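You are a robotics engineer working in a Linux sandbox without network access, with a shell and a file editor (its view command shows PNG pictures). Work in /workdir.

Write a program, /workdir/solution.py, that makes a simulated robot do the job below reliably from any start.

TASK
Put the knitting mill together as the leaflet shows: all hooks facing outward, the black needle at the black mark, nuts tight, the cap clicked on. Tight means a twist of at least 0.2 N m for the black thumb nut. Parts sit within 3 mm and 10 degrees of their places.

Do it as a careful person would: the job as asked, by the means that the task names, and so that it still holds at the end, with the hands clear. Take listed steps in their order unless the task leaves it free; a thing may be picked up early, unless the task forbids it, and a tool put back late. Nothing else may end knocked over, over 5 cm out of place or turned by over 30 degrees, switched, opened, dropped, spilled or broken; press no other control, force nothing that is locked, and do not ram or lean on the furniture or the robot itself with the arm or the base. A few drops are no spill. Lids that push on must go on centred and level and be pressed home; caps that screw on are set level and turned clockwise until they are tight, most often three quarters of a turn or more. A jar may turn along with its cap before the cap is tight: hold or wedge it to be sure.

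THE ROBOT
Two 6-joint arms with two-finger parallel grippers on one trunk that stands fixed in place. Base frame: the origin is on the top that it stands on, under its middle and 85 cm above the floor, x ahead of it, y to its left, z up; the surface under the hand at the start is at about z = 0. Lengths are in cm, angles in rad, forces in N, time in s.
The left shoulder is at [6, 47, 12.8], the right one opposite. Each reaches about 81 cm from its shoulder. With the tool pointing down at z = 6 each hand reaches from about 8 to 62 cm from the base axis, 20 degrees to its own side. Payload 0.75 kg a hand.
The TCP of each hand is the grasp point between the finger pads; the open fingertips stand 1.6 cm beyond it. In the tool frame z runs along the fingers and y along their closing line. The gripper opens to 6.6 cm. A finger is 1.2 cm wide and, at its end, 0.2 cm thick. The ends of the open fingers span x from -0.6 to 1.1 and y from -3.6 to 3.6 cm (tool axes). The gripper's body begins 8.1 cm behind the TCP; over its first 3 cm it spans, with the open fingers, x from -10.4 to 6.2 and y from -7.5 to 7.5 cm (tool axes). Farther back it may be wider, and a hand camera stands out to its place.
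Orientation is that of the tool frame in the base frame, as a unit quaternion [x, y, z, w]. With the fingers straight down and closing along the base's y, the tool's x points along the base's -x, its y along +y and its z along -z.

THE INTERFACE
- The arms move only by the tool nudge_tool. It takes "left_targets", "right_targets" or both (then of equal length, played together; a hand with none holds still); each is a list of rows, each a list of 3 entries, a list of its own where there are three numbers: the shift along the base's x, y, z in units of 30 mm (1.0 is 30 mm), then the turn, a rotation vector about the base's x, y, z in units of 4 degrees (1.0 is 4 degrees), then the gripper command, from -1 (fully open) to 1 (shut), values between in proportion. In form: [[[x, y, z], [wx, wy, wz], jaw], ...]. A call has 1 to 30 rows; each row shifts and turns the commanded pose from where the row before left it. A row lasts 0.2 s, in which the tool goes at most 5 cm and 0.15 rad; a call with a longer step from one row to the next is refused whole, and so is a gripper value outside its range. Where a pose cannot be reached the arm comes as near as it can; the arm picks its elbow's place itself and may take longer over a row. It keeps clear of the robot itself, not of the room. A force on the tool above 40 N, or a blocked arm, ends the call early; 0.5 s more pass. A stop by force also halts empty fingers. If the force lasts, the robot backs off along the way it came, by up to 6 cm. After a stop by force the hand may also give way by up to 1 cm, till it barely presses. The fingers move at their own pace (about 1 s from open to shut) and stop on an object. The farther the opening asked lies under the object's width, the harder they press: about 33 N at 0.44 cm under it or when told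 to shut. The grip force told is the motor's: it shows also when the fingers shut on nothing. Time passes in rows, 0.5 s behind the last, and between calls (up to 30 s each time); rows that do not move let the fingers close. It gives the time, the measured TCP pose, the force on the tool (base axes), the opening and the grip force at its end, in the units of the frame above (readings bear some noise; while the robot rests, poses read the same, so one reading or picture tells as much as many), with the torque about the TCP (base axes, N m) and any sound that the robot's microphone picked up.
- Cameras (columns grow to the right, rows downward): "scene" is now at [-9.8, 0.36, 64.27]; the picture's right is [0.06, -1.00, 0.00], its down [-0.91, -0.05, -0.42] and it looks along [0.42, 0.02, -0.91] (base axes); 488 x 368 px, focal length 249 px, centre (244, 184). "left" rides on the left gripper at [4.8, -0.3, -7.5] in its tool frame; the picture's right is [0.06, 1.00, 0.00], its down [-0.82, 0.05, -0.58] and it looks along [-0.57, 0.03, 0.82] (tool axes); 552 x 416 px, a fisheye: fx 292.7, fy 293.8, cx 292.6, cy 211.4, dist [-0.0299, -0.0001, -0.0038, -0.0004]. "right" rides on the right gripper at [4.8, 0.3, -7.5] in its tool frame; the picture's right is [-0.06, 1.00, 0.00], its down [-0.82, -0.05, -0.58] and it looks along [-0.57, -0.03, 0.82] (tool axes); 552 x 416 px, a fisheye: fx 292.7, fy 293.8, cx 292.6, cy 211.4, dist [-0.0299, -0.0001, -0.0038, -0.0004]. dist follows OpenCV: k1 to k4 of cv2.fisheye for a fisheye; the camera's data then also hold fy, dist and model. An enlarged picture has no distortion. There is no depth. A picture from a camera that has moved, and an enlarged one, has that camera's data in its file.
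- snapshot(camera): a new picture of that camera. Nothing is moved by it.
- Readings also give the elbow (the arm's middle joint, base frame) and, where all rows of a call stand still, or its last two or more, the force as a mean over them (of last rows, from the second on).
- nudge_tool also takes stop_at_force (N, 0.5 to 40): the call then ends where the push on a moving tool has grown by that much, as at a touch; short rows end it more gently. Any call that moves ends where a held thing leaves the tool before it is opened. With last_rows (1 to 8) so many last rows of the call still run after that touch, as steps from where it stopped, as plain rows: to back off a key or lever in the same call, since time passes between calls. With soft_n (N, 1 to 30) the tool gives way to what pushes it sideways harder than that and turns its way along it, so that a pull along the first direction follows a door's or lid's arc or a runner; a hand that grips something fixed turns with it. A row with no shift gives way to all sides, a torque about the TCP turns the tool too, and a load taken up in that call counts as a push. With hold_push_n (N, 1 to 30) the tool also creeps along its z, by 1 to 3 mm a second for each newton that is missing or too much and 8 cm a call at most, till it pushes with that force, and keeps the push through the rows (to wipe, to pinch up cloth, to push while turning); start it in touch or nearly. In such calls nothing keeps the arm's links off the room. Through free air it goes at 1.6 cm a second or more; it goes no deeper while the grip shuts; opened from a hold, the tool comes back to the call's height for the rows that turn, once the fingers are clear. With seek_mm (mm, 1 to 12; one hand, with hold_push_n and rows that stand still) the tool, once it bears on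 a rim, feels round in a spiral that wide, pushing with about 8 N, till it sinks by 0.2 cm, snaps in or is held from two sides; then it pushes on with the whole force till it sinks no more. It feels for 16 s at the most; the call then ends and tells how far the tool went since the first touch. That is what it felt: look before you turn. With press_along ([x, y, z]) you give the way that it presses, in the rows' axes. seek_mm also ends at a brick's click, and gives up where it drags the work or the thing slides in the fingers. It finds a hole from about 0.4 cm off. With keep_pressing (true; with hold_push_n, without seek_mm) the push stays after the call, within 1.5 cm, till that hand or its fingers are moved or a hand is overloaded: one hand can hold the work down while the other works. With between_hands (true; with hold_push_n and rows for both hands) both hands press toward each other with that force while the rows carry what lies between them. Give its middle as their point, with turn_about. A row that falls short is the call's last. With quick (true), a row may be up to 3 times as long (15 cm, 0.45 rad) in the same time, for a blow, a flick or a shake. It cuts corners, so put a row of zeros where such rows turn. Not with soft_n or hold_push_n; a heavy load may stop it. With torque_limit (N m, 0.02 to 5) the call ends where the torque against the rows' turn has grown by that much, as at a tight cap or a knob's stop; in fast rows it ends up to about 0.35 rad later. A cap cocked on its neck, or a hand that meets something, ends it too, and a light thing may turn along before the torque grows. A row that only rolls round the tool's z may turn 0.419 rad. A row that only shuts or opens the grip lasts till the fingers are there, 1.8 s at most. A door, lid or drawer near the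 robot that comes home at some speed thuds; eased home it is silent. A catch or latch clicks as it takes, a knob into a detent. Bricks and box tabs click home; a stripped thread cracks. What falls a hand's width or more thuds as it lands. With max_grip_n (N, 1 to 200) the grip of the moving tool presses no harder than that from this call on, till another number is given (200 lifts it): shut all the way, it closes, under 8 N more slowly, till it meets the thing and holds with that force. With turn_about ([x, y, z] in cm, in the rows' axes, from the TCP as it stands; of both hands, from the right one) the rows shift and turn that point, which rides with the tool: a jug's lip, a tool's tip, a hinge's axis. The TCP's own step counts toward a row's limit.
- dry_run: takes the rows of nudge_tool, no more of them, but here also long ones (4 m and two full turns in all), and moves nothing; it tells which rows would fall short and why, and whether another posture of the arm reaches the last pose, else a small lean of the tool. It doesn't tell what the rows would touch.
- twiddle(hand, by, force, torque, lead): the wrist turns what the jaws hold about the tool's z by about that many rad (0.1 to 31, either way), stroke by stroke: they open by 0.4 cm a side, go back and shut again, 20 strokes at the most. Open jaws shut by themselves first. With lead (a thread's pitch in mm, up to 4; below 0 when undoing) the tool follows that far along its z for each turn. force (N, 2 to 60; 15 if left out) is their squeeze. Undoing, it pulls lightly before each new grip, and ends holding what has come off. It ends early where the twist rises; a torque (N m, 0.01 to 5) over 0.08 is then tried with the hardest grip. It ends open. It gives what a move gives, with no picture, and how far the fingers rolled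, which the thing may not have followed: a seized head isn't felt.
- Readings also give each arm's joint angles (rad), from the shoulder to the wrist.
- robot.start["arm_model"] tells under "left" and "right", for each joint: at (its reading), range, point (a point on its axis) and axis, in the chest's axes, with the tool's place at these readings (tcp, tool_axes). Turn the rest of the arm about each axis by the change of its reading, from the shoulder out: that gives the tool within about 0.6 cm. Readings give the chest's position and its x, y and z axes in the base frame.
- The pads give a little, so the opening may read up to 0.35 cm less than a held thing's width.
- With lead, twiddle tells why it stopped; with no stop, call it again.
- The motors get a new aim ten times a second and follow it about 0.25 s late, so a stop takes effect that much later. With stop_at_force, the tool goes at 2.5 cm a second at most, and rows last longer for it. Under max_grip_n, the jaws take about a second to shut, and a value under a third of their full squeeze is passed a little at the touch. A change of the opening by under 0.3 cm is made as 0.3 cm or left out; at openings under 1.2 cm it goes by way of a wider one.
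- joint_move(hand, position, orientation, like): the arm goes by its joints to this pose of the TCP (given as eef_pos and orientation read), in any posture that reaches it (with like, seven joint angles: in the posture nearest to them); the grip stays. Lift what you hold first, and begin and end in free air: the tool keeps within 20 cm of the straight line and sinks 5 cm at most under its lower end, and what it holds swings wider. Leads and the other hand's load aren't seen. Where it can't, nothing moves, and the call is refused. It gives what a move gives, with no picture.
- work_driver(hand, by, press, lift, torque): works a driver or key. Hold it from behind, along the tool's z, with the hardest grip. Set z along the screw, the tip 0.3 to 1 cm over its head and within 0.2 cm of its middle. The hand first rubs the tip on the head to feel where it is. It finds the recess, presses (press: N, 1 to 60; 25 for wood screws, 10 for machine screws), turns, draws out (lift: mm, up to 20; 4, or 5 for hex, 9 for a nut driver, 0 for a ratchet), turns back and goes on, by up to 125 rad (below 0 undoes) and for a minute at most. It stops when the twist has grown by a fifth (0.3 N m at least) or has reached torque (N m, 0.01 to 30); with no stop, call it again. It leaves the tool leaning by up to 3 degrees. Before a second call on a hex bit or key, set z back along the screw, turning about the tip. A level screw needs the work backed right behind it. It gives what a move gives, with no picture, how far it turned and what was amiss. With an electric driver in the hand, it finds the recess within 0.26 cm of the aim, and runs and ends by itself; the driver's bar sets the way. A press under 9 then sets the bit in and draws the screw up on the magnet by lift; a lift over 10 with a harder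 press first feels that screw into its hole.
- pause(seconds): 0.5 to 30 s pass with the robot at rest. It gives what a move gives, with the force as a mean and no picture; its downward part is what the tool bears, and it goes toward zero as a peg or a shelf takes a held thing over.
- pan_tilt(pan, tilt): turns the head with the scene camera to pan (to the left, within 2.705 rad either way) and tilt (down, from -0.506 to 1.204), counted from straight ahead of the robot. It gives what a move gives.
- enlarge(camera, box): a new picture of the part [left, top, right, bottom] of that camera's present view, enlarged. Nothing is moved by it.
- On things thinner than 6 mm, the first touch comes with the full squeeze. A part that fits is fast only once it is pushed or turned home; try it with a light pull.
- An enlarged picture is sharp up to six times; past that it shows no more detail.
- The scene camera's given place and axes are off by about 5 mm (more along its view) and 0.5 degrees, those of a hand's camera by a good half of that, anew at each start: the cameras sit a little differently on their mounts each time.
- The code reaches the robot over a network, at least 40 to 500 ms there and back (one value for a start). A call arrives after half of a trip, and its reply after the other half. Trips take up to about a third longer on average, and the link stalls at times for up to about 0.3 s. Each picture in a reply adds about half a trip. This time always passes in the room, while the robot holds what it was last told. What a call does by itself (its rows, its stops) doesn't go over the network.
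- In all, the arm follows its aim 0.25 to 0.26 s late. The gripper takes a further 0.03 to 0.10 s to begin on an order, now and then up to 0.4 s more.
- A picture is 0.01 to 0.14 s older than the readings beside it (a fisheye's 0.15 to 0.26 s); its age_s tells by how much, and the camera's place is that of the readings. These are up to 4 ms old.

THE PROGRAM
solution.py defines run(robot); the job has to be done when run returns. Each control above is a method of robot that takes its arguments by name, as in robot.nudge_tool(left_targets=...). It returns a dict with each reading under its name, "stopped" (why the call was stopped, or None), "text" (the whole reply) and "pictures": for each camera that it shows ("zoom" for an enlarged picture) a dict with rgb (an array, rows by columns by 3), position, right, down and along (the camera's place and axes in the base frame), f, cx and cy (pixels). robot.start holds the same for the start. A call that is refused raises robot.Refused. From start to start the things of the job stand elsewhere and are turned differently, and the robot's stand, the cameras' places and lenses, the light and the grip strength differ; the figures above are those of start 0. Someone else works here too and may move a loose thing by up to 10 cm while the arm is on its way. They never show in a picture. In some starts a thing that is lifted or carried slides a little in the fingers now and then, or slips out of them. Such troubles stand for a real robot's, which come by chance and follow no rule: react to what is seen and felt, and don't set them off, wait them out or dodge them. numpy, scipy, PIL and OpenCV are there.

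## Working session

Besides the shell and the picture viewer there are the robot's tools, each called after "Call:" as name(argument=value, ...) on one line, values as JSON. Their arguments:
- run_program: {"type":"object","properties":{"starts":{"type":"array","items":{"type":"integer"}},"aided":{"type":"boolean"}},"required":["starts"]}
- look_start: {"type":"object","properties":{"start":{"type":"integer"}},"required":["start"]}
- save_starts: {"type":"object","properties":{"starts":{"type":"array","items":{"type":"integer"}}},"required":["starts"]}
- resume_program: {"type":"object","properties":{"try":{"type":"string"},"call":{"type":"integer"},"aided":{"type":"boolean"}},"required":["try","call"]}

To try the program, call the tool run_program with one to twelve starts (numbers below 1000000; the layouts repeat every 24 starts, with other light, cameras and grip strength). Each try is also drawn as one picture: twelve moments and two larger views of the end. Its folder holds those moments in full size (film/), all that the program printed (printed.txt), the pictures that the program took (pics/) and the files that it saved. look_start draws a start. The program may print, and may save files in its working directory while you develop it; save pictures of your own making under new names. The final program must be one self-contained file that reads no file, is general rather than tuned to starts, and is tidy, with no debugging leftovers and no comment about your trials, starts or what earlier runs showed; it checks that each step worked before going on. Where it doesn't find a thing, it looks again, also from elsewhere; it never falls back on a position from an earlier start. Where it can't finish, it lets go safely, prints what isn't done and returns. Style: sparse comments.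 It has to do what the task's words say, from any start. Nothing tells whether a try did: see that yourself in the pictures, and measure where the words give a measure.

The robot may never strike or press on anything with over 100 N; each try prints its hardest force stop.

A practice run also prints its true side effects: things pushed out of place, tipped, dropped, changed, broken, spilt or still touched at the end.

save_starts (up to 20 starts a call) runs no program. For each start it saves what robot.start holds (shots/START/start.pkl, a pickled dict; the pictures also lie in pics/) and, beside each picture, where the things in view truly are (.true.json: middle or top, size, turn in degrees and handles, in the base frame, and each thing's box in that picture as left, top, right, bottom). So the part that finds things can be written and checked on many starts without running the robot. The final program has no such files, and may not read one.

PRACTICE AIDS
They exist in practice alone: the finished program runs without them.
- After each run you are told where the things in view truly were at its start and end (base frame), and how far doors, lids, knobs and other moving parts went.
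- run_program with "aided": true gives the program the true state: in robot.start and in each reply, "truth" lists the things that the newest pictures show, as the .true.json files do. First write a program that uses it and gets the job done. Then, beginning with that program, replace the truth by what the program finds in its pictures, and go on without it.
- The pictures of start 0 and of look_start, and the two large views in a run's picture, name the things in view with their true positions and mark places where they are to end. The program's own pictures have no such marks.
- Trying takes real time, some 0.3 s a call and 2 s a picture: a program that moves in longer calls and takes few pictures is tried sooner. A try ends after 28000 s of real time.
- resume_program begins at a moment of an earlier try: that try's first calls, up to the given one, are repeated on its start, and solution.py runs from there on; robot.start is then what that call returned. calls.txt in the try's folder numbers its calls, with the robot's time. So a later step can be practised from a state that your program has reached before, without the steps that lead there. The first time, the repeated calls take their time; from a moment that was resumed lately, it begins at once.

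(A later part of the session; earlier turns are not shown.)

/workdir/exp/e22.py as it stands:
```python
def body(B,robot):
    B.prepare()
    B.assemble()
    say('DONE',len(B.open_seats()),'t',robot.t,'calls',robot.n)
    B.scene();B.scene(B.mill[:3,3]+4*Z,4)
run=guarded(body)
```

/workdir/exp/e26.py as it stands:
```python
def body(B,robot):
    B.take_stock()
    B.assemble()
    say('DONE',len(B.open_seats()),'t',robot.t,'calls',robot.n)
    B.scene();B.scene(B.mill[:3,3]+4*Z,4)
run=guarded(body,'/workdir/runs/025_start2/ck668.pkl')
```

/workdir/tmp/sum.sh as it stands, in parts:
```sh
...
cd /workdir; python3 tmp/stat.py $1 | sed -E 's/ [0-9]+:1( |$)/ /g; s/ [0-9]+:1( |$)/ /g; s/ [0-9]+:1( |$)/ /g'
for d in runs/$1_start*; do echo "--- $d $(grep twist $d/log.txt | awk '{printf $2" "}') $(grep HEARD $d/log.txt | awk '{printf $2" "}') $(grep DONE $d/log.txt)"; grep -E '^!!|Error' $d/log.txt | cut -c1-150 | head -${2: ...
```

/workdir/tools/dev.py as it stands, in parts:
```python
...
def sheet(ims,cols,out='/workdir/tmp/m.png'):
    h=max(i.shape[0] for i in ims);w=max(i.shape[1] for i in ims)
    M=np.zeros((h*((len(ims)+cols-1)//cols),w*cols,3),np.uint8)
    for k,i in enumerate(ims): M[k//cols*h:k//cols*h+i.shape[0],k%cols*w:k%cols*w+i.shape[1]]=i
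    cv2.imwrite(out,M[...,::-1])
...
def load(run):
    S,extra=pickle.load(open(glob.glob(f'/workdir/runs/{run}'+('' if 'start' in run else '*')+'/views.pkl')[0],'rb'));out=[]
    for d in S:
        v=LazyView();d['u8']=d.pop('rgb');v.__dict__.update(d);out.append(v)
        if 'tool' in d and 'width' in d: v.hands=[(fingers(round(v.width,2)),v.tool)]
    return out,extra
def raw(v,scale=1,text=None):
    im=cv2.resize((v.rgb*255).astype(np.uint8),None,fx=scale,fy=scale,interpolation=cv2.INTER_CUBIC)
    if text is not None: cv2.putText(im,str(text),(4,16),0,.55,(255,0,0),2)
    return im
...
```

```bash
cd /workdir && sed -n '/^== 17/,/^!!/p' runs/027_start4/log.txt | head -42 | cut -c1-150; echo ======; sed -n '/^== 17/,/^!!/p' runs/027_start7/log.txt | head -60 | grep -v sink | cut -c1-150; echo =====; sed -n '/^== 17/,/^== 18/p' runs/027_start3/log.txt | grep -v sink | cut -c1-150
```

```text
== 17 red cap right cost 2.47 t 1046.7 call 647  yaw/lean [(-160, 0), (68, 0)]
   [105 red cap]
  inspect 0.93 0.79 0.94 [ 0.8  0.8  0.1 -0.1  0.2 -0. ]
    sink 0.9 [[0.1, -0.1, 9.6]] [0.1 0.2 0.2]
    sink 0.0 [[-0.1, 0.6, 0.5]] [ 0.  -0.2 -0.4]
  at grasp [-0.1  1.   0.   0.1  0.2 -0.1]
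  width 1.62 [-0.2  0.7 -0.6  0.   0.2 -0.1]
   [106 wide]
   [107 red cap]
   mill 0.71 n 188 [-1.  -0.1  0.   0.1  0.6 -0.1]
  in hand 0.65 0.34 [-0.4  0.  -0.1  0.1 -0.2  1.2] slid 0.65 [-0.4 -0.  -0.1  0.  -0.3  1.2] width 1.62
   landmark 1.83 [-0.2 -0.2  0. ]
   [108 landmark]
    sink 0.5 [[-0.1, -0.4, 5.4]] [ 0.1 -0.1 -0.4]
    sink 0.0 [[0.2, 0.3, -0.2]] [ 0.1 -0.3  0.4]
   lower 0.65 [ 0.2 -0.   6.8 -0.2 -0.1 -0.4] [-0.5, 0.6, 5.2] []
   lower 0.30 [ 0.5  0.5  3.1 -0.1 -0.2  0.1] [-0.2, 1.3, 5.3] []
   lower 0.00 [ 0.8  0.5  1.4 -0.  -0.2  0. ] [1.2, 2.1, 11.0] []
   press 4 [0.8 0.6 1.2 0.1 0.2 0. ] [-0.5, 0.2, 12.6]
   press 8 [0.7 0.7 1.4 0.1 0.1 0. ] [0.6, 0.4, 2.1]
   press 12 [0.8 0.7 1.4 0.1 0.1 0. ] [-0.6, -0.8, 7.2]
   press 16 [ 0.7  0.6 -0.1 -0.1  0.1  0. ] [-2.6, -7.0, 16.3]
   press 20 [ 0.6  0.6 -0.1 -0.1  0.1  0.1] [1.2, 4.8, 10.6]
   press 24 [ 0.5  0.6 -0.3  0.1  0.  -0. ] [2.2, 2.3, 11.7]
   press 28 [ 0.3 -0.1 -0.3 -0.1  0.1  0. ] [0.6, -2.2, 10.0]
   press 32 [ 0.3 -0.2 -0.2 -0.2  0.1  0. ] [0.6, 1.0, 15.3]
   press 36 [ 0.4 -0.1 -0.4 -0.1  0.1  0. ] [-0.4, -2.0, 17.5]
   press 4 [ 0.4  0.2  0.2 -0.1  0.1  0. ] [3.0, 8.4, 0.4]
   press 8 [ 0.4  0.3 -0.2 -0.   0.   0. ] [2.3, 6.2, 1.0]
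   press 12 [ 0.5  0.2 -0.3 -0.1 -0.1 -0. ] [1.0, 1.7, 2.1]
   press 16 [ 0.4  0.2 -0.3 -0.1 -0.  -0. ] [-0.5, 0.0, 3.9]
   press 20 [ 0.1  0.3 -0.4 -0.1 -0.  -0.1] [0.8, -5.9, 4.0]
   press 24 [ 0.1  0.3 -0.3 -0.   0.1 -0.1] [-2.2, -5.7, 7.8]
   press 28 [ 0.1  0.  -0.4 -0.2  0.   0. ] [-2.0, -8.2, 8.3]
   press 32 [-0.1  0.1 -0.5 -0.2  0.   0. ] [0.6, -1.2, 15.8]
   press 36 [ 0.1 -0.  -0.6 -0.2  0.   0.1] [-0.2, 1.4, 19.0]
   press 4 [ 0.2  0.  -0.3 -0.1  0.1  0.2] [1.9, 8.6, 0.3]
   press 8 [ 0.1 -0.  -0.4 -0.1  0.1  0.2] [3.0, 8.9, 0.5]
   press 12 [ 0.3 -0.1 -0.5 -0.2 -0.   0.1] [0.5, 1.1, 1.8]
   press 16 [ 0.3 -0.  -0.6 -0.1 -0.   0.1] [1.1, -0.4, 3.8]
   press 20 [ 0.3  0.1 -0.7 -0.  -0.1  0.1] [0.4, -1.7, 7.1]
   press 24 [ 0.1  0.2 -0.7 -0.   0.   0.1] [3.9, 8.1, 13.1]
======
== 17 red cap right cost 0.12 t 1205.0 call 721  yaw/lean [(80, 0), (68, 0)]
   [125 red cap]
  inspect 0.62 0.23 0.90 [ 2.4 -1.   0.3 -4.6 -4.4  0.1]
  at grasp [-0.1 -1.3  0.8 -0.1 -0.   0.1]
  width 1.44 [ 0.3 -1.6 -0.3 -0.2 -0.   0.2]
   [126 wide]
   [127 red cap]
   mill 0.62 n 157 [-0.4 -0.4  0.3  0.   0.6 -0.1]
  in hand 0.48 0.13 [-0.6 -0.3 -0.8 -0.  -0.1 -0.6] slid 0.48 [ 1.1  0.3 -1.5  0.1 -2.6 -3. ] width 1.44
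   landmark 1.77 [-0.2 -0.2  0. ]
   [128 landmark]
   lower 0.65 [ 0.2  1.3  8.   0.2 -0.1 -0.6] [2.4, 0.8, 11.0] []
   lower 0.30 [-0.   2.   7.9  0.4 -0.1 -0.3] [2.8, 7.0, 18.5] []
   [129 stuck]
   [130 wide]
   [131 red cap]
   mill 0.65 n 166 [-0.6 -0.3 -0.   0.2  0.5 -0.1]
  in hand 0.46 0.09 [-0.9 -0.  -0.2  0.   0.5  0.3] slid 0.48 [ 1.1  0.4 -2.2  0.1  1.5 -2.6] width 1.44
   landmark 1.84 [0. 0. 0.]
   [132 landmark]
   lower 0.65 [ 1.2 -0.1  8.9  0.  -0.3 -0. ] [1.3, 2.8, 12.4] []
   lower 0.30 [ 1.7  1.3  8.9  0.7 -0.5  0.3] [3.0, 1.3, 16.0] []
   [133 stuck]
   [134 wide]
   [135 red cap]
   mill 0.63 n 164 [-0.6 -0.2 -0.1  0.1  0.5 -0.1]
  in hand 0.46 0.09 [-0.8 -0.2 -0.5 -0.   0.2  0.2] slid 0.46 [ 0.2  0.4  1.4 -0.  -6.2 -0.3] width 1.44
   landmark 1.78 [-0.2 -0.4  0. ]
   [136 landmark]
   lower 0.65 [ 0.6 -0.1  8.5  0.3 -0.2 -0.2] [2.6, 6.8, 12.3] []
   lower 0.30 [ 0.7  0.2  8.5  0.4 -0.2  0. ] [-0.2, -1.2, 14.5] []
   [137 stuck]
   [138 wide]
   [139 red cap]
   mill 0.66 n 172 [-0.6  0.4  0.2  0.2  0.4 -0.1]
  in hand 0.47 0.10 [-0.8 -0.  -0.2  0.   0.4  0.7] slid 0.61 [-3.2  0.5  0.   0.1 51.5  0.7] width 1.44
   landmark 1.88 [-0.2 -0.2  0. ]
   [140 landmark]
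!! the right hand cannot reach [17.6 -8.5  9.9] t 1263.3 call 764 [[], []]
== 17 red cap right cost 0.13 t 1295.0 call 790  yaw/lean [(80, 0), (68, 0)]
   [150 red cap]
  inspect 0.64 0.25 0.91 [ 1.1 -1.2  0.2 -5.5  2.5 -0. ]
=====
== 17 red cap right cost 0.24 t 1097.6 call 590  yaw/lean [(160, 0), (68, 0)]
   [104 red cap]
  inspect 0.77 0.50 0.85 [ 0.6  0.2  0.2 -0.   0.2 -0. ]
  at grasp [ 0.  -0.3  0.2 -0.   0.1  0. ]
  width 1.58 [-0.  -0.6 -0.4  0.   0.1  0. ]
   [105 wide]
   [106 red cap]
   mill 0.61 n 146 [-0.8  0.   0.2  0.1  0.7 -0.1]
  in hand 0.62 0.32 [-0.3 -0.  -0.3 -0.   1.  -0.4] slid 0.63 [-0.3 -0.  -0.4 -0.1  2.  -0.9] width 1.58
   landmark 1.85 [ 0.  -0.2  0. ]
   [107 landmark]
   lower 0.65 [-0.2 -0.9  7.   0.  -0.1  0. ] [-1.0, 1.1, 5.2] []
   lower 0.30 [ 0.2 -0.6  3.9  0.  -0.1 -0. ] [-0.1, 2.6, 4.7] []
   lower 0.00 [ 0.2 -0.7  1.1  0.2 -0.1 -0.1] [0.9, 1.4, 5.2] []
   press 4 [ 0.4 -0.1  0.9  0.1 -0.1 -0.1] [-3.5, -11.2, 3.7]
   press 8 [ 0.4  0.2  0.8  0.1 -0.1 -0.1] [-0.8, -3.5, 9.5]
   press 12 [ 0.1  0.3  0.8  0.2  0.1 -0.1] [-2.5, -6.9, 13.3]
   HEARD snap
   press 16 [ 0.1  0.1 -0.2 -0.1 -0.  -0.2] [-1.9, -6.5, 15.2]
   [108 red cap]
  check 0.72 0.43 0.81 [ 0.1 -0.1  0.7 -0.2 -0.  -0.3]
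# ck seat 18 call 614
== 18 orange row counter left cost 0.51 t 1139.4 call 615  yaw/lean [(-36, 2), (-92, 0)]
```

```bash
cd /workdir && cat > tmp/a.py <<'E'
exec(open('tools/dev.py').read())
V,_=load('027_start7');W,_=load('027_start4')
k=[i for i,v in enumerate(V[:20]) if v.tag=='scene']
ims=[raw(V[125],1,'s7 125'),raw(V[127],1,'s7 127'),raw(V[129],1,'s7 129'),raw(W[105],1,'s4 105'),raw(W[107],1,'s4 107')]
j=[i for i,v in enumerate(W) if 'cap' in v.tag and i>109][0]
ims.append(raw(W[j],1,'s4 %d'%j))
sheet(ims,3)
E
python3 tmp/a.py; grep -n "spot red" runs/027_start7/log.txt runs/027_start4/log.txt | head; grep -B8 -A25 'held thing left' runs/027_start7/log.txt | cut -c1-170 | grep -v '^   \['
```

```text
runs/027_start7/log.txt:15:  spot red cap 0.70 [  4.12 -12.33   1.47]
runs/027_start7/log.txt:84:  spot red cap 0.68 [  4.11 -12.32   1.5 ]
runs/027_start7/log.txt:745:  spot red cap 0.74 [  3.77 -12.99   1.47]
runs/027_start7/log.txt:806:  spot red cap 0.71 [  3.77 -12.99   1.5 ]
runs/027_start7/log.txt:891:  spot red cap 0.71 [  3.79 -13.04   1.52]
runs/027_start7/log.txt:977:  spot red cap 0.70 [  3.48 -12.73   1.56]
runs/027_start7/log.txt:1035:  spot red cap 0.71 [  3.33 -12.68   1.46]
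runs/027_start4/log.txt:15:  spot red cap 0.92 [14.2  -6.74  1.54]
runs/027_start4/log.txt:648:  spot red cap 0.94 [14.11 -6.67  1.55]
runs/027_start4/log.txt:738:  spot red cap 0.94 [14.02 -6.66  1.58]
# ck seat 0 call 49
== 0 yellow gear ring left cost 0.40 t 110.4 call 49  yaw/lean [(-50, 6), (-130, 0)]
  inspect 0.82 0.50 0.99 [ 1.4  3.5 -2.3  0.4  0.7 -0. ]
    sink 0.9 [[1.0, -0.2, 9.3]] [-0.1  0.1 -0.1]
    sink 0.0 [[-0.4, 0.5, 0.6]] [-0.1  0.1 -0.2]
  at grasp [-0.   1.3 -1.   0.1  0.1 -0.1]
  width 1.01 [-0.   1.4 -1.   0.1  0.1  0.1]
!! the left arm was stopped on its way: stopped in row 9 (left hand): the held thing left the tool; the commanded pose is now the measured one t 126.7 call 57 [['stopped 
# ck seat 0 call 57
  track 0.64 [-0.1 -0.   0.  -0.  -0.  -0. ]
  rack 0.53 [11.83 22.41] uuauuu
  rack 0.51 [ 11.88 -24.01] uuuuuu
  spot yellow gear ring 0.83 [21.59 30.48  1.69]
  spot teal clamp ring 0.93 [ 25.55 -24.91   1.34]
  spot white crank wheel 0.84 [11.43 -3.53  4.23]
  spot red cap 0.68 [  4.11 -12.32   1.5 ]
  spot green yarn guide 0.92 [25.12 14.49  1.49]
  spot black thumb nut 0.87 [11.67  8.41  1.58]
  spot black thumb nut 0.82 [11.64  3.19  1.68]
yellow gear ring [210.5 312.2   9.9  -0.6  -0.6  -0. ]
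teal clamp ring [ 249.4 -241.5    8.9   -0.9    0.2  129.9]
```

View /workdir/tmp/m.png

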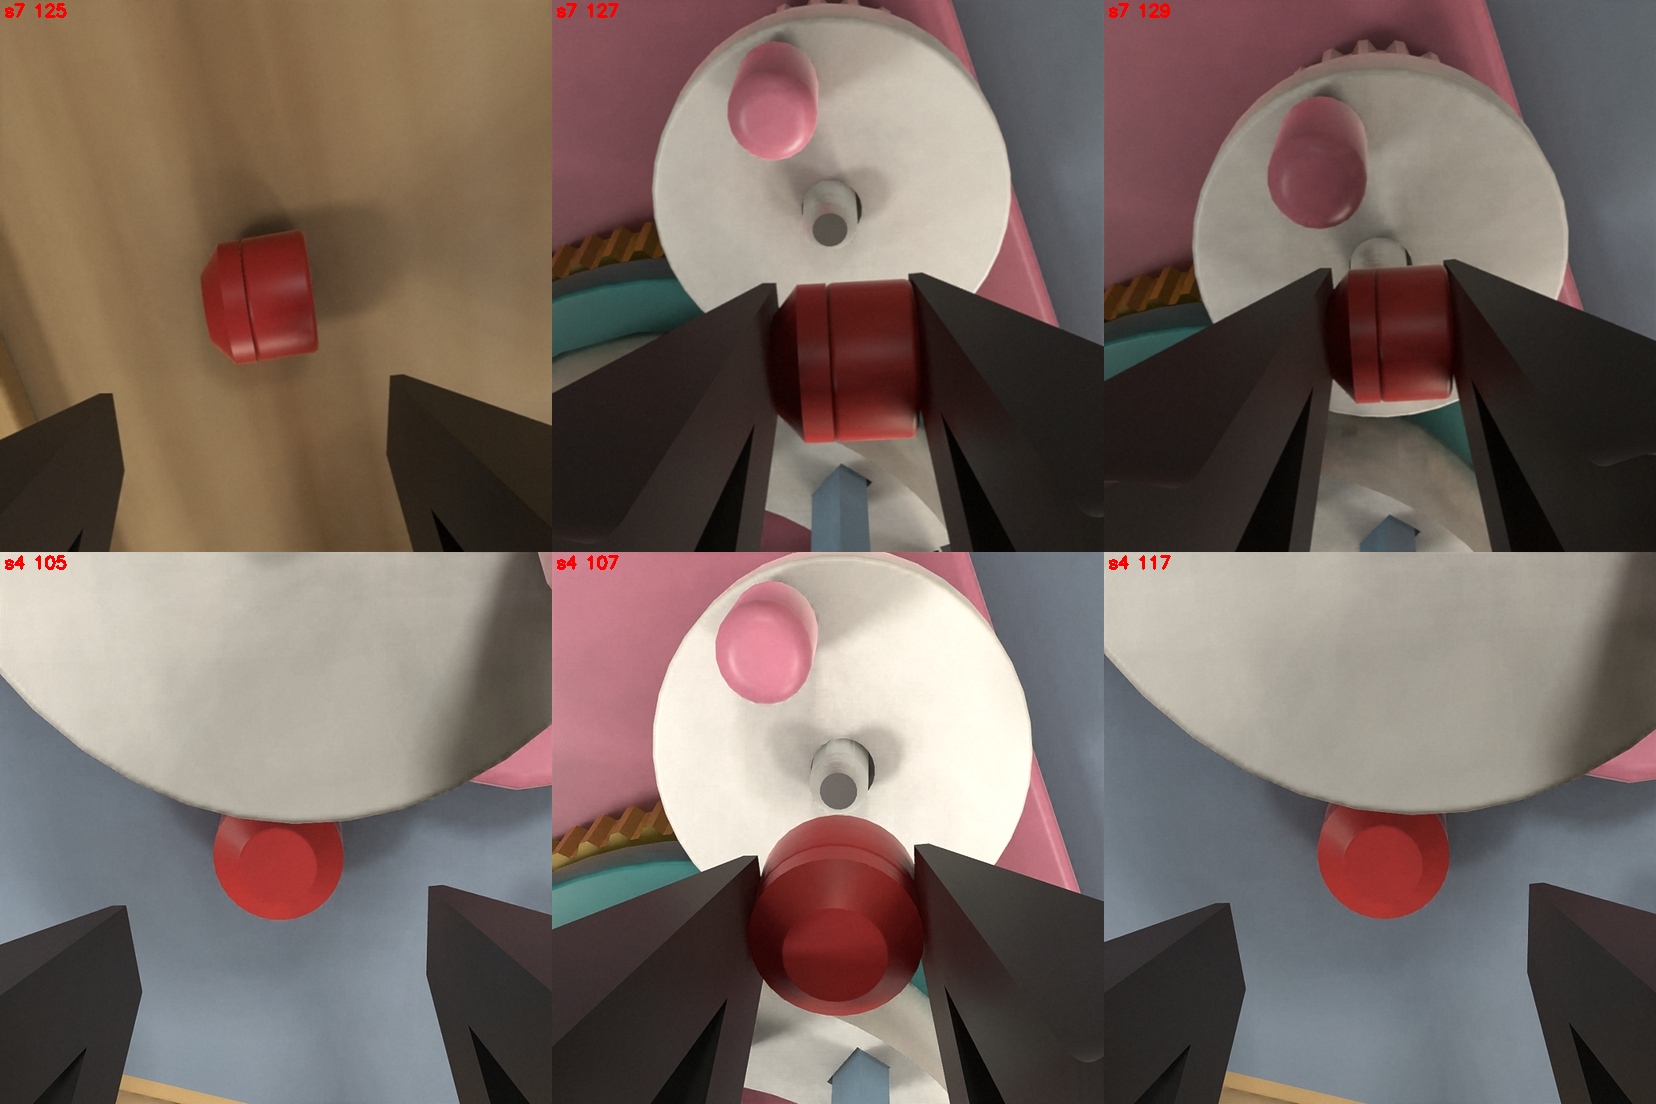

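```bash
cd /workdir && sed -n '/^== 17/,$p' runs/027_start4/log.txt | grep -E 'press|lower|!!|==|HEARD' | sed -n '31,100p' | awk '/press/{printf "%s:%s/%s ", $2, $0~/x/?"":"", ""; match($0,/\[[^]]*\]/); split(substr($0,RSTART+1,RLENGTH-2),a," "); printf "z%s f%s | ", a[3], $NF; next}{print "\n" substr($0,1,110)}' | cut -c1-900; echo; for s in 1 3 5 6 8 9; do echo "s$s: $(grep -E '   press|HEARD' runs/027_start$s/log.txt | awk '/press/{match($0,/\[[^]]*\]/); split(substr($0,RSTART+1,RLENGTH-2),a," "); printf "%s z%s f%s | ", $2, a[3], $NF; next}{printf "SNAP "}')"; done; for s in 0 2 10 14; do echo "s$s: $(grep -E '   press|HEARD' runs/025_start$s/log.txt | awk '/press/{match($0,/\[[^]]*\]/); split(substr($0,RSTART+1,RLENGTH-2),a," "); printf "%s z%s f%s | ", $2, a[3], $NF; next}{printf "SNAP "}')"; done
```

```text
36:/ z-0.9 f14.4] | 
!! the cap does not click on t 1113.8 call 693 [[], []]

   lower 1.70 [ 0.1 -0.4 16.9 -0.1  0.1 -0.1] [-0.5, 0.9, 4.7] []

   lower 0.60 [-0.1  0.7  6.4 -0.   0.1 -0.2] [0.9, 1.7, 5.4] []

   lower 0.00 [-0.1  0.3  1.1  0.   0.1 -0.1] [1.5, 1.2, 5.5] []

   lower -0.30 [ 0.   0.8 -2.3  0.1  0.  -0.1] [0.4, 0.9, 8.9] []

== 17 red cap right cost 2.31 t 1143.4 call 715  yaw/lean [(-160, 0), (68, 0)]

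   lower 0.65 [-0.4 -0.1  6.7  0.1  0.2 -0.2] [0.3, 0.8, 4.1] []

   lower 0.30 [-0.1  0.2  3.9  0.3  0.1 -0.3] [1.3, 1.3, 4.6] []

   lower 0.00 [ 0.4  0.3  1.   0.2  0.1 -0.3] [-0.4, 2.7, 7.4] []
4:/ z0.9 f9.9] | 8:/ z0.8 f10.9] | 12:/ z0.8 f11.2] | 16:/ z-0. f17.2] | 20:/ z-2.8 f17.9] | 24:/ z-2.8 f4.8] | 28:/ z-2.8 f10.4] | 32:/ z-2.8 f10.4] | 36:/ z-2.9 f15.5] | 4:/ z-2.3 f-5.1] | 8:/ z-2.6 f1.2] | 12:/ z-2.4 f-4.0] | 16:/ z-2.3 f-2.7] | 20:/ z-2.3 f3.8] | 24:/ z-2.7 f3.3] | 28:/ z-2.8 f5.0] | 32:/ z-2.8 f6.3] | 36:/ z-2.9 f13.4] | 4:/ z-2.4 f-1.7] | 8:/ z-2.2 f-4.0] | 12:/ z-2. f-2.4] | 16:/ z-2.2 f1.6] | 20:/ z-2.7 f3.6] | 24:/ z-2.7 f1.7] | 28:/ z-2.8 f5.5] | 32:/ z-2.7 f7.5] | 36:/ z-2.7 f11.4] | 
!! the cap does not click on t 1222.7 call 762 [[], []]

   lower 1.70 [-0.5 -0.3 14.6 -0.2  0.3 -0.1] [-1.4, -4.2, 2.7] []

   lower 0.60 [-0.4  0.2  5.9  0.   0.3 -0.2] [-0.4, 1.5, 5.6] []

   lower 0.00 [-0.5 -0.2  0.2  0.1  0.3 -0.1] [-0.1, 1.7, 5.3] []

   lower -0.30 [-0.4 -0.1 -3.5 -0.   0.4 -0.2] [0.5, 1.5, 4.9] []

== 17 red cap right cost 1.99 t 1254.5 call 786  yaw/lean [(-160, 0), (68, 0)]

   lower 0.65 [ 0.5  0.6  7.7 -0.  -0.2  0. ] [0.0, 1.3, 5.3] []

   lower 0.30 [ 0.1 -0.1  3.6 -0.1 -0.2  0. ] [1.1, 1.0, 4.7] []

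   lower 0.00 [ 0.4  0.   1.2  0.1 -0.2 -0. ] [0.6, 1.4, 5.7] []
4:/ z0.8 f9.6] | 8:/ z0.7 f13.6] | 12:/ z0.6 f16.6] | 16:/ z0.1 f13.9] | 20:/ z-1.6 f19.8] | 24:/ z-1.6 f10.4] | 28:/ z-1.7 f10.1] | 32:/ z-1.7 f9.8] | 36:/ z-1.7 f9.9] | 4:/ z-1.2 f-5.8] | 8:/ z-0.8 f-2.1] | 12:/ z-0.5 f-1.4] | 16:/ z-0.7 f1.5] | 20:/ z-0.8 f2.4] | 24:/ z-1.6 f6.4] | 28:/ z-1.7 f2.0] | 32:/ z-1.8 f11.0] | 36:/ z-1.8 f13.3] | 4:/ z-1.3 f-5.4] | 8:/ z-1. f-3.0] | 12:/ z-1.1 f2.2] | 16:/ z-1.9 f8.3] | 20:/ z-1.7 f0.9] | 24:/ z-1.8 f6.0] | 

s1: 4 z0.9 f2.0] | 8 z0.5 f9.7] | 12 z0.5 f10.8] | 16 z0.7 f12.8] | SNAP 20 z-0.5 f14.1] | 
s3: 4 z0.9 f3.7] | 8 z0.8 f9.5] | 12 z0.8 f13.3] | SNAP 16 z-0.2 f15.2] | 
s5: 4 z1.2 f3.8] | 8 z1.1 f7.0] | 12 z1. f19.5] | 16 z0.9 f17.4] | SNAP 20 z-0.2 f21.6] | 
s6: 4 z0.2 f1.3] | 8 z0.2 f2.7] | 12 z0. f5.7] | 16 z-0. f15.7] | 20 z-0.2 f19.4] | SNAP 24 z-1. f17.7] | 
s8: 4 z1.8 f-1.3] | 8 z1.7 f0.0] | 12 z1.3 f20.3] | 16 z1.1 f12.6] | SNAP 20 z-2.6 f19.4] | 
s9: 4 z1.1 f9.9] | 8 z1.1 f10.9] | 12 z0.8 f13.1] | 16 z0.8 f12.9] | SNAP 20 z-0.4 f15.6] | 
s0: 4 z0.4 f8.8] | 8 z0.2 f13.0] | 12 z0.1 f15.7] | 16 z0. f17.9] | 20 z0.4 f7.9] | SNAP 24 z-0.9 f20.3] | 
s2: 4 z0.8 f3.6] | 8 z0.7 f16.5] | 12 z0.7 f14.4] | 16 z0.7 f18.9] | 20 z0.7 f19.3] | SNAP 24 z-0.6 f24.9] | 
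s10: 4 z0.6 f17.0] | 8 z0.6 f12.0] | 12 z0.6 f13.2] | 16 z0.6 f16.0] | 20 z0.3 f18.5] | 24 z0.6 f15.0] | SNAP 28 z-1.2 f23.6] | 
s14: 4 z1.8 f10.5] | 8 z1.7 f5.9] | SNAP 12 z0.8 f13.4] | 
```

```bash
cd /workdir && ls && wc -l src/*.py exp/log.py exp/e22.py exp/e26.py && cat mk.sh
```

```text
exp
mk.sh
pics
runs
shots
solution.py
src
start0
tmp
tools
  106 src/a_geom.py
  301 src/b_vision.py
  181 src/c_kit.py
  292 src/d_arm.py
  197 src/e_find.py
  240 src/f_bench.py
   96 src/g_plan.py
  362 src/h_work.py
   67 exp/log.py
    6 exp/e22.py
    6 exp/e26.py
 1854 total
#!/bin/bash
cd /workdir; cat src/*.py exp/log.py "$1" > solution.py; python3 -c "import ast;ast.parse(open('solution.py').read())"
```

```bash
cd /workdir && cat src/a_geom.py src/b_vision.py
```

```text
"""Assembles the knitting mill. Lengths are in cm, poses are 4 x 4 matrices."""
import contextlib
import functools
import itertools
import re

import cv2
import numpy as np
from scipy import ndimage
from scipy.optimize import least_squares
from scipy.spatial import ConvexHull
from scipy.spatial.transform import Rotation

X, Y, Z = np.eye(3)
DEG = np.pi / 180
DOWN = np.diag([-1.0, 1.0, -1.0])


class Trouble(Exception):
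    pass


def unit(v):
    return v / (np.linalg.norm(v, axis=-1, keepdims=True) + 1e-12)


def norm(v):
    return float(np.linalg.norm(v))


def wrap(a, period=2 * np.pi):
    return (a + period / 2) % period - period / 2


def rot(w):
    a = norm(w)
    if a < 1e-12:
        return np.eye(3)
    x, y, z = np.asarray(w) / a
    k = np.array([[0, -z, y], [z, 0, -x], [-y, x, 0]])
    return np.eye(3) + np.sin(a) * k + (1 - np.cos(a)) * k @ k


def rotvec(R):
    return Rotation.from_matrix(R).as_rotvec()


def pose(p=(0, 0, 0), R=None):
    T = np.eye(4)
    T[:3, 3] = p
    if R is not None:
        T[:3, :3] = R
    return T


def inv(T):
    return pose(-T[:3, :3].T @ T[:3, 3], T[:3, :3].T)


def put(T, P):
    return np.asarray(P, float) @ T[:3, :3].T + T[:3, 3]


def spin(a):
    return pose(R=rot(Z * a))


def heading(v):
    return float(np.arctan2(v[1], v[0]))


def radial(a):
    return np.stack([np.cos(a), np.sin(a), 0 * a], -1)


def gap(A, B):
    """Shift and turn, in the outer axes, that lead from pose A to pose B."""
    return np.r_[B[:3, 3] - A[:3, 3], rotvec(B[:3, :3] @ A[:3, :3].T)]


def moved(T, d):
    d = np.r_[d, np.zeros(6 - len(d))]
    return pose(T[:3, 3] + d[:3], rot(d[3:]) @ T[:3, :3])


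def raised(T, dz):
    return moved(T, Z * dz)


def at_height(T, z):
    return raised(T, z - T[2, 3])


def level(T):
    return pose([*T[:2, 3], 0], rot(Z * heading(T[:3, 0])))


def tilt(T):
    return float(np.arccos(np.clip(T[2, 2], -1, 1)))


def hand_pose(p, yaw=0.0, lean=0.0):
    """A hand over p, its camera behind it as seen along yaw, its fingers leaning ahead (degrees)."""
    return pose(p, rot(Z * yaw * DEG) @ rot(-Y * lean * DEG) @ DOWN)


# ---------------------------------------------------------------- vision

# hue and its tolerance in degrees, the saturations where the colour begins and is sure, their change with hue
HUES = {"pink": (343, 22, 0.09, 0.15, 0), "red": (0, 14, 0.45, 0.62, 0), "orange": (22, 12, 0.5, 0.62, 0.02),
        "yellow": (48, 17, 0.37, 0.52, -0.02), "green": (108, 34, 0.17, 0.27, 0), "teal": (173, 19, 0.23, 0.36, 0),
        "wood": (32, 12, 0.15, 0.24, 0)}
GREY = np.array([0.93, 1.0, 1.065])  # the board's colour, to which each camera is balanced
BLOOM = 0.4  # pixels by which the brighter side spreads over an edge, per unit of contrast


def ramp(v, low, high):
    return np.clip((v - low) / (high - low), 0, 1)


def likeness(colour, rgb, around=0.62):
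    """How much each pixel looks like the colour, from 0 to 1, amid things as bright as around."""
    h, s, v = np.moveaxis(cv2.cvtColor(rgb.astype(np.float32), cv2.COLOR_RGB2HSV), -1, 0)
    if colour == "white":
        return ramp(v, 0.4, 0.65) * ramp(s, 0.3, 0.16)
    if colour == "black":
        return ramp(v / around, 0.8, 0.56) * ramp(s * v, 0.16, 0.08)
    if colour == "blue":
        return ramp(abs(h - 205), 34, 22) * ramp((rgb[..., 1] - rgb[..., 0]) / (v + 0.03), 0.09, 0.125) * ramp(v, 0.08, 0.18)
    hue, width, faint, sure, slope = HUES[colour]
    off = wrap(h - hue, 360)
    return ramp(abs(off), 1.3 * width, 0.8 * width) * ramp(s - slope * off, faint, sure) * ramp(v, 0.08, 0.18)


class View:
    def __init__(self, picture, gain=1.0):
        self.rgb = np.minimum(np.asarray(picture["rgb"]) / 255 * gain, 1).astype(np.float32)
        axes = np.array([picture["right"], picture["down"], picture["along"]], float).T
        self.T = pose(picture["position"], Rotation.from_matrix(axes).as_matrix())
        self.f = np.array([picture["f"], picture.get("fy", picture["f"])], float)
        self.c = np.array([picture["cx"], picture["cy"]], float) - 0.5
        self.dist = picture["dist"] if picture.get("model") == "fisheye" else None
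        self.size = np.array(self.rgb.shape[1::-1])
        self.hands = []

    def stretch(self, angle):
        return 1 + sum(k * angle ** (2 * i + 2) for i, k in enumerate(self.dist))

    def project(self, P):
        Q = put(inv(self.T), P)
        if self.dist is None:
            return Q[..., :2] / np.maximum(Q[..., 2:], 1e-3) * self.f + self.c
        angle = np.minimum(np.arccos(np.clip(unit(Q)[..., 2:], -1, 1)), 1.5)
        return unit(Q[..., :2]) * angle * self.stretch(angle) * self.f + self.c

    def rays(self, uv):
        m = (np.asarray(uv, float) - self.c) / self.f
        if self.dist is None:
            d = np.concatenate([m, np.ones_like(m[..., :1])], -1)
        else:
            angle = r = np.linalg.norm(m, axis=-1, keepdims=True)
            for _ in range(6):
                angle = r / self.stretch(angle)
            d = np.concatenate([unit(m) * np.sin(angle), np.cos(angle)], -1)
        return unit(d @ self.T[:3, :3].T)

    def on_plane(self, uv, z):
        d = self.rays(uv)
        return self.T[:3, 3] + d * (z - self.T[2, 3]) / np.minimum(d[..., 2:], -1e-3)

    def shows(self, uv, margin=3):
        inside = ((uv > margin) & (uv < self.size - 1 - margin)).all(-1)
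        if self.dist is not None:
            inside &= np.linalg.norm((uv - self.c) / self.f, axis=-1) < 0.93
        return inside

    def box(self, P, zoom):
        """The part of the picture that holds the points, for an enlargement by zoom at most."""
        uv = self.project(np.atleast_2d(P))
        half = np.clip(0.6 * np.ptp(uv, axis=0).max() + 6, self.size / zoom / 2, self.size / 2)
        middle = np.clip((uv.min(0) + uv.max(0)) / 2, half, self.size - half)
        return np.r_[middle - half, middle + half].round().astype(int).tolist()

    def clear(self, P, things):
        """Which points are in the picture and not hidden."""
        rays = P - self.T[:3, 3]
        depth = cast(self.hands + things, self.T[:3, 3], unit(rays))[0]
        return self.shows(self.project(P)) & (depth > np.linalg.norm(rays, axis=1) - 0.1)

    def scale(self, P):
        """Pixels to the cm at a point."""
        return self.f[0] / norm(P - self.T[:3, 3])

    def mask(self, colour):
        rgb = cv2.GaussianBlur(self.rgb, (0, 0), 0.7)
        if colour == "white":
            return ramp(rgb.min(2) / np.percentile(rgb.min(2), 99.5), 0.74, 0.88) * likeness(colour, rgb)
        if colour != "black":
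            return likeness(colour, rgb)
        grey = ramp(np.ptp(rgb, axis=2) / (rgb.max(2) + 0.02), 0.36, 0.26) * (rgb.min(2) < 0.8)
        reach = 2.5 * self.f[0] / self.T[2, 3]
        weight = grey * rgb.max(2) ** 2 + 1e-3
        around = ndimage.uniform_filter(weight * rgb.max(2), 2 * reach) / ndimage.uniform_filter(weight, 2 * reach)
        return likeness(colour, rgb, np.maximum(around, 0.3))

    def sample(self, uv):
        uv = uv.astype(np.float32)
        return cv2.remap(self.rgb, uv[..., 0], uv[..., 1], cv2.INTER_CUBIC,
                         borderMode=cv2.BORDER_REPLICATE).clip(0, 1)


class Solid:
    """A convex body less some convex holes, with points strewn along its edges."""

    def __init__(self, corners, colour, holes=(), step=0.15, traced=True):
        self.corners = corners = np.asarray(corners, float)
        self.colour, self.holes, self.traced = colour, holes, traced
        hull = ConvexHull(corners)
        self.planes = np.unique(hull.equations.round(5), axis=0)
        self.middle = (corners.min(0) + corners.max(0)) / 2
        self.radius = np.linalg.norm(corners - self.middle, axis=1).max()
        rows = []
        for i, others in enumerate(hull.neighbors):
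            for k, j in enumerate(others):
                n, m = hull.equations[i, :3], hull.equations[j, :3]
                if j > i and n @ m < 0.9999:
                    a, b = corners[np.delete(hull.simplices[i], k)]
                    count = max(1, round(norm(b - a) / step))
                    rows += [(a + (b - a) * (t + 0.5) / count, (b - a) / count, n, m)
                             for t in range(count)]
        self.edges = np.array(rows)
        rims = [h.edges[abs(self.depth(h.edges[:, 0])) < 2e-3] for h in holes if h.traced]
        self.rims = np.concatenate(rims) if rims else self.edges[:0]

    def depth(self, P):
        return -(P @ self.planes[:, :3].T + self.planes[:, 3]).max(-1)

    def inset(self, P):
        """How far points lie within the outline, seen from above."""
        sides = self.planes[abs(self.planes[:, 2]) < 0.01]
        return -(P @ sides[:, :3].T + sides[:, 3]).max(-1)

    def span(self, eye, rays):
        slope = rays @ self.planes[:, :3].T
        slope[abs(slope) < 1e-9] = 1e-9
        t = -(self.planes[:, :3] @ eye + self.planes[:, 3]) / slope
        return np.where(slope < 0, t, -1e9).max(1), np.where(slope > 0, t, 1e9).min(1)

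    def hit(self, eye, rays):
        enter, leave = self.span(eye, rays)
        colours = np.full(len(rays), self.colour, object)
        for hole in self.holes:
            a, b = hole.span(eye, rays)
            through = (a < enter + 0.01) & (b > enter) & (b > a)
            enter = np.where(through, b, enter)
            colours[through] = hole.colour
        return np.where((enter < leave - 0.01) & (enter > 0), enter, np.inf), colours

    def outline(self, eye, creases=False):
        to_eye = eye - self.edges[:, 0]
        front = (self.edges[:, 2:] * to_eye[:, None]).sum(-1) > 0
        sharp = creases & front[:, 0] & ((self.edges[:, 2] * self.edges[:, 3]).sum(1) < 0.8)
        return np.concatenate([self.edges[sharp | (front[:, 0] != front[:, 1])], self.rims])[:, :2]


def cast(things, eye, rays):
    """Distance and colour of what each ray meets first among (solids, pose) pairs."""
    depth = np.full(len(rays), np.inf)
    colours = np.full(len(rays), "", object)
    for solids, T in things:
        e, d = put(inv(T), eye), rays @ T[:3, :3]
        for solid in solids:
            v = solid.middle - e
            near = np.flatnonzero(v @ v - (d @ v) ** 2 < solid.radius ** 2)
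            if len(near):
                t, c = solid.hit(e, d[near])
                first = t < depth[near]
                depth[near[first]], colours[near[first]] = t[first], c[first]
    return depth, colours


def contour(view, shape, T, others):
    """Outline points of the shape that the view should show, with the colours beside them."""
    eye = view.T[:3, 3]
    parts = [(s.outline(put(inv(T), eye)), s.colour) for s in shape if s.traced]
    edges = np.concatenate([e for e, _ in parts])
    own = np.concatenate([np.full(len(e), c, object) for e, c in parts])
    P, run = put(T, edges[:, 0]), edges[:, 1] @ T[:3, :3].T
    uv = view.project(P)
    length = np.linalg.norm(view.project(P + run) - uv, axis=1)
    keep = view.shows(uv) & (np.diff(np.floor(np.cumsum(length) / 2.5), prepend=0) > 0)
    local, P, run, own = edges[keep, 0], P[keep], run[keep], own[keep]
    distance = np.linalg.norm(P - eye, axis=1)
    ray = unit(P - eye)
    side = unit(np.cross(ray, run)) * 1.3 / view.f[0]
    depth, colours = cast([(shape, T)] + list(others), eye,
                          unit(np.concatenate([ray, ray + side, ray - side])))
    (_, plus, minus), depth = colours.reshape(3, -1), depth.reshape(3, -1)
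    keep = (depth[0] > distance - 0.12) & ((plus == own) != (minus == own))
    keep &= np.where(plus == own, depth[2], depth[1]) > distance - 0.5
    side[plus == own] *= -1
    uv = view.project(P)
    tangent = unit(view.project(P + 0.1 * run) - uv)
    normal = tangent[:, ::-1] * [1, -1]
    normal *= np.sign(((view.project(P + side * distance[:, None]) - uv) * normal).sum(1))[:, None]
    beyond = np.where(plus == own, minus, plus)
    return local[keep], uv[keep], normal[keep], own[keep], beyond[keep]


def find_edges(view, uv, normal, own, beyond, reach):
    """The best colour edge along each normal: its offset in pixels, weight and contrast."""
    steps = np.arange(-reach - 2.5, reach + 2.6, 0.5)
    line = uv[:, None] + normal[:, None] * steps[:, None]
    aside = normal[:, None, ::-1] * [1, -1]
    rgb = sum(view.sample(line + k * aside) for k in (-0.8, 0, 0.8)) / 3
    slope = np.linalg.norm(ndimage.gaussian_filter1d(rgb, 1.3, 1, order=1), axis=2)
    like = np.zeros(slope.shape)
    for colour in set(own):
        like[own == colour] = likeness(colour, rgb[own == colour], rgb[own == colour].max((1, 2))[:, None] + 0.01)
    dark = beyond == "hole"
    light = rgb[dark].mean(2)
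    like[dark] = ramp(light / (light.max(1, keepdims=True) + 1e-3), 0.45, 0.9)
    behind = np.zeros(slope.shape)
    for colour in set(beyond) & set(HUES):
        rows = (beyond == colour) & np.isin(own, ("blue", "black"))
        if rows.any():
            behind[rows] = -likeness(colour, rgb[rows])
    cool = ramp((rgb[..., 2] - rgb[..., 0]) / (rgb.max(2) + 0.03), 0, 0.16) * ((own == "blue") & (beyond != ""))[:, None]
    fall = np.max([np.maximum(a[:, 1:-9] - a[:, 9:-1], a[:, 3:-7] - a[:, 7:-3]) for a in (like, behind, cool)], 0)
    left, mid, right = slope[:, 4:-6], slope[:, 5:-5], slope[:, 6:-4]
    weight = ramp(fall, 0.1, 0.5) * ramp(mid, 0.008, 0.03) * ((mid >= left) & (mid > right))
    best = (weight * np.sqrt(mid) * np.exp(-(steps[5:-5] / reach) ** 2)).argmax(1)
    light = np.log(rgb.mean(2) + 0.05)
    a, b, c, w, contrast = (v[np.arange(len(uv)), best]
                            for v in (left, mid, right, weight, light[:, 1:-9] - light[:, 9:-1]))
    return steps[5:-5][best] + 0.25 * (a - c) / np.minimum(a - 2 * b + c, -1e-6), w, contrast


def align(view, shape, T, others, reach=0.3):
    """The level shift that lays a shape's edges on the strongest in a view, and how far it stands out."""
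    edges = np.concatenate([s.outline(put(inv(T), view.T[:3, 3]), True) for s in shape])
    P, run = put(T, edges[:, 0]), edges[:, 1] @ T[:3, :3].T
    clear = view.clear(P, [(shape, T)] + others)
    if clear.mean() < 0.25:
        return np.zeros(3), 0.0
    P, run, width = P[clear], run[clear], 0.025 * view.scale(P[0])
    normal = unit(view.project(P + 0.1 * run) - view.project(P))[:, ::-1] * [width, -width]
    steps = np.arange(-reach, reach + 0.01, 0.02)
    shifts = np.array([(x, y, 0) for x in steps for y in steps])
    uv = view.project(P + shifts[:, None])
    light = np.log(cv2.GaussianBlur(view.rgb, (0, 0), width) + 0.1)
    a, b = (cv2.remap(light, *np.moveaxis(np.float32(uv + k * normal), -1, 0), cv2.INTER_LINEAR) for k in (1, -1))
    score = np.sqrt(np.linalg.norm(a - b, axis=2)).mean(1)
    return shifts[score.argmax()], float(score.max() / np.median(score))


def spread(shift, turn, axes=None, pivot=(0, 0, 0)):
    """Information matrix of a pose known to these cm and degrees along the axes, at a point off its origin."""
    sigma = np.r_[np.ones(3) * shift, np.ones(3) * turn * DEG]
    B = np.kron(np.eye(2), np.eye(3) if axes is None else axes[:3, :3])
    lever = np.eye(6)
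    lever[:3, 3:] = np.cross(np.eye(3), pivot).T
    return lever.T @ B @ np.diag(sigma ** -2.0) @ B.T @ lever


class Fit:
    """The pose that lays a shape's outline on the edges in some views."""

    def __init__(self, views, shape, guess, prior, others=(), reaches=(7, 4, 2.5, 2), start=None):
        self.T = guess if start is None else start
        self.info, self.share, self.count, self.bloom = np.zeros((6, 6)), 0.0, 0.0, BLOOM
        for reach in reaches:
            found = []
            for view in views:
                local, uv, normal, own, beyond = contour(view, shape, self.T, view.hands + list(others))
                if len(uv):
                    offset, weight, contrast = find_edges(view, uv, normal, own, beyond, reach)
                    found.append((view, local, uv + normal * offset[:, None], normal, weight, contrast))
            if not found:
                return
            self.settle(found, guess, prior, reach)
        self.found = found

    def settle(self, found, guess, prior, reach):
        weight, contrast = (np.concatenate([f[k] for f in found]) for k in (4, 5))
        for scale in np.maximum(reach * np.array([1.0, 0.6, 0.4, 0.3]), 0.7):
            J, miss = [], []
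            for view, local, target, normal, _, _ in found:
                P = put(self.T, local)
                uv = view.project(P)
                g = np.stack([((view.project(P + 1e-3 * e) - uv) * normal).sum(1) for e in (X, Y, Z)], 1)
                J.append(1e3 * np.c_[g, np.cross(P - self.T[:3, 3], g)])
                miss.append(((target - uv) * normal).sum(1))
            J, miss = np.c_[np.concatenate(J), contrast], np.concatenate(miss) - self.bloom * contrast
            w = weight / (1 + (miss / scale) ** 2) ** 2
            trust = w / (0.6 + 0.12 * reach) ** 2
            H = J.T @ (J * trust[:, None])
            H[6, 6] += 25
            self.info = H[:6, :6] - np.outer(H[6, :6], H[6, :6]) / H[6, 6]
            H[:6, :6] += prior
            pull = J.T @ (miss * trust) + np.r_[prior @ gap(self.T, guess), 25 * (BLOOM - self.bloom)]
            step = np.linalg.solve(H, pull)
            self.T, self.bloom = moved(self.T, step[:6]), self.bloom + step[6]
        self.count = float(w.sum())
        self.share = self.count / len(w)
```

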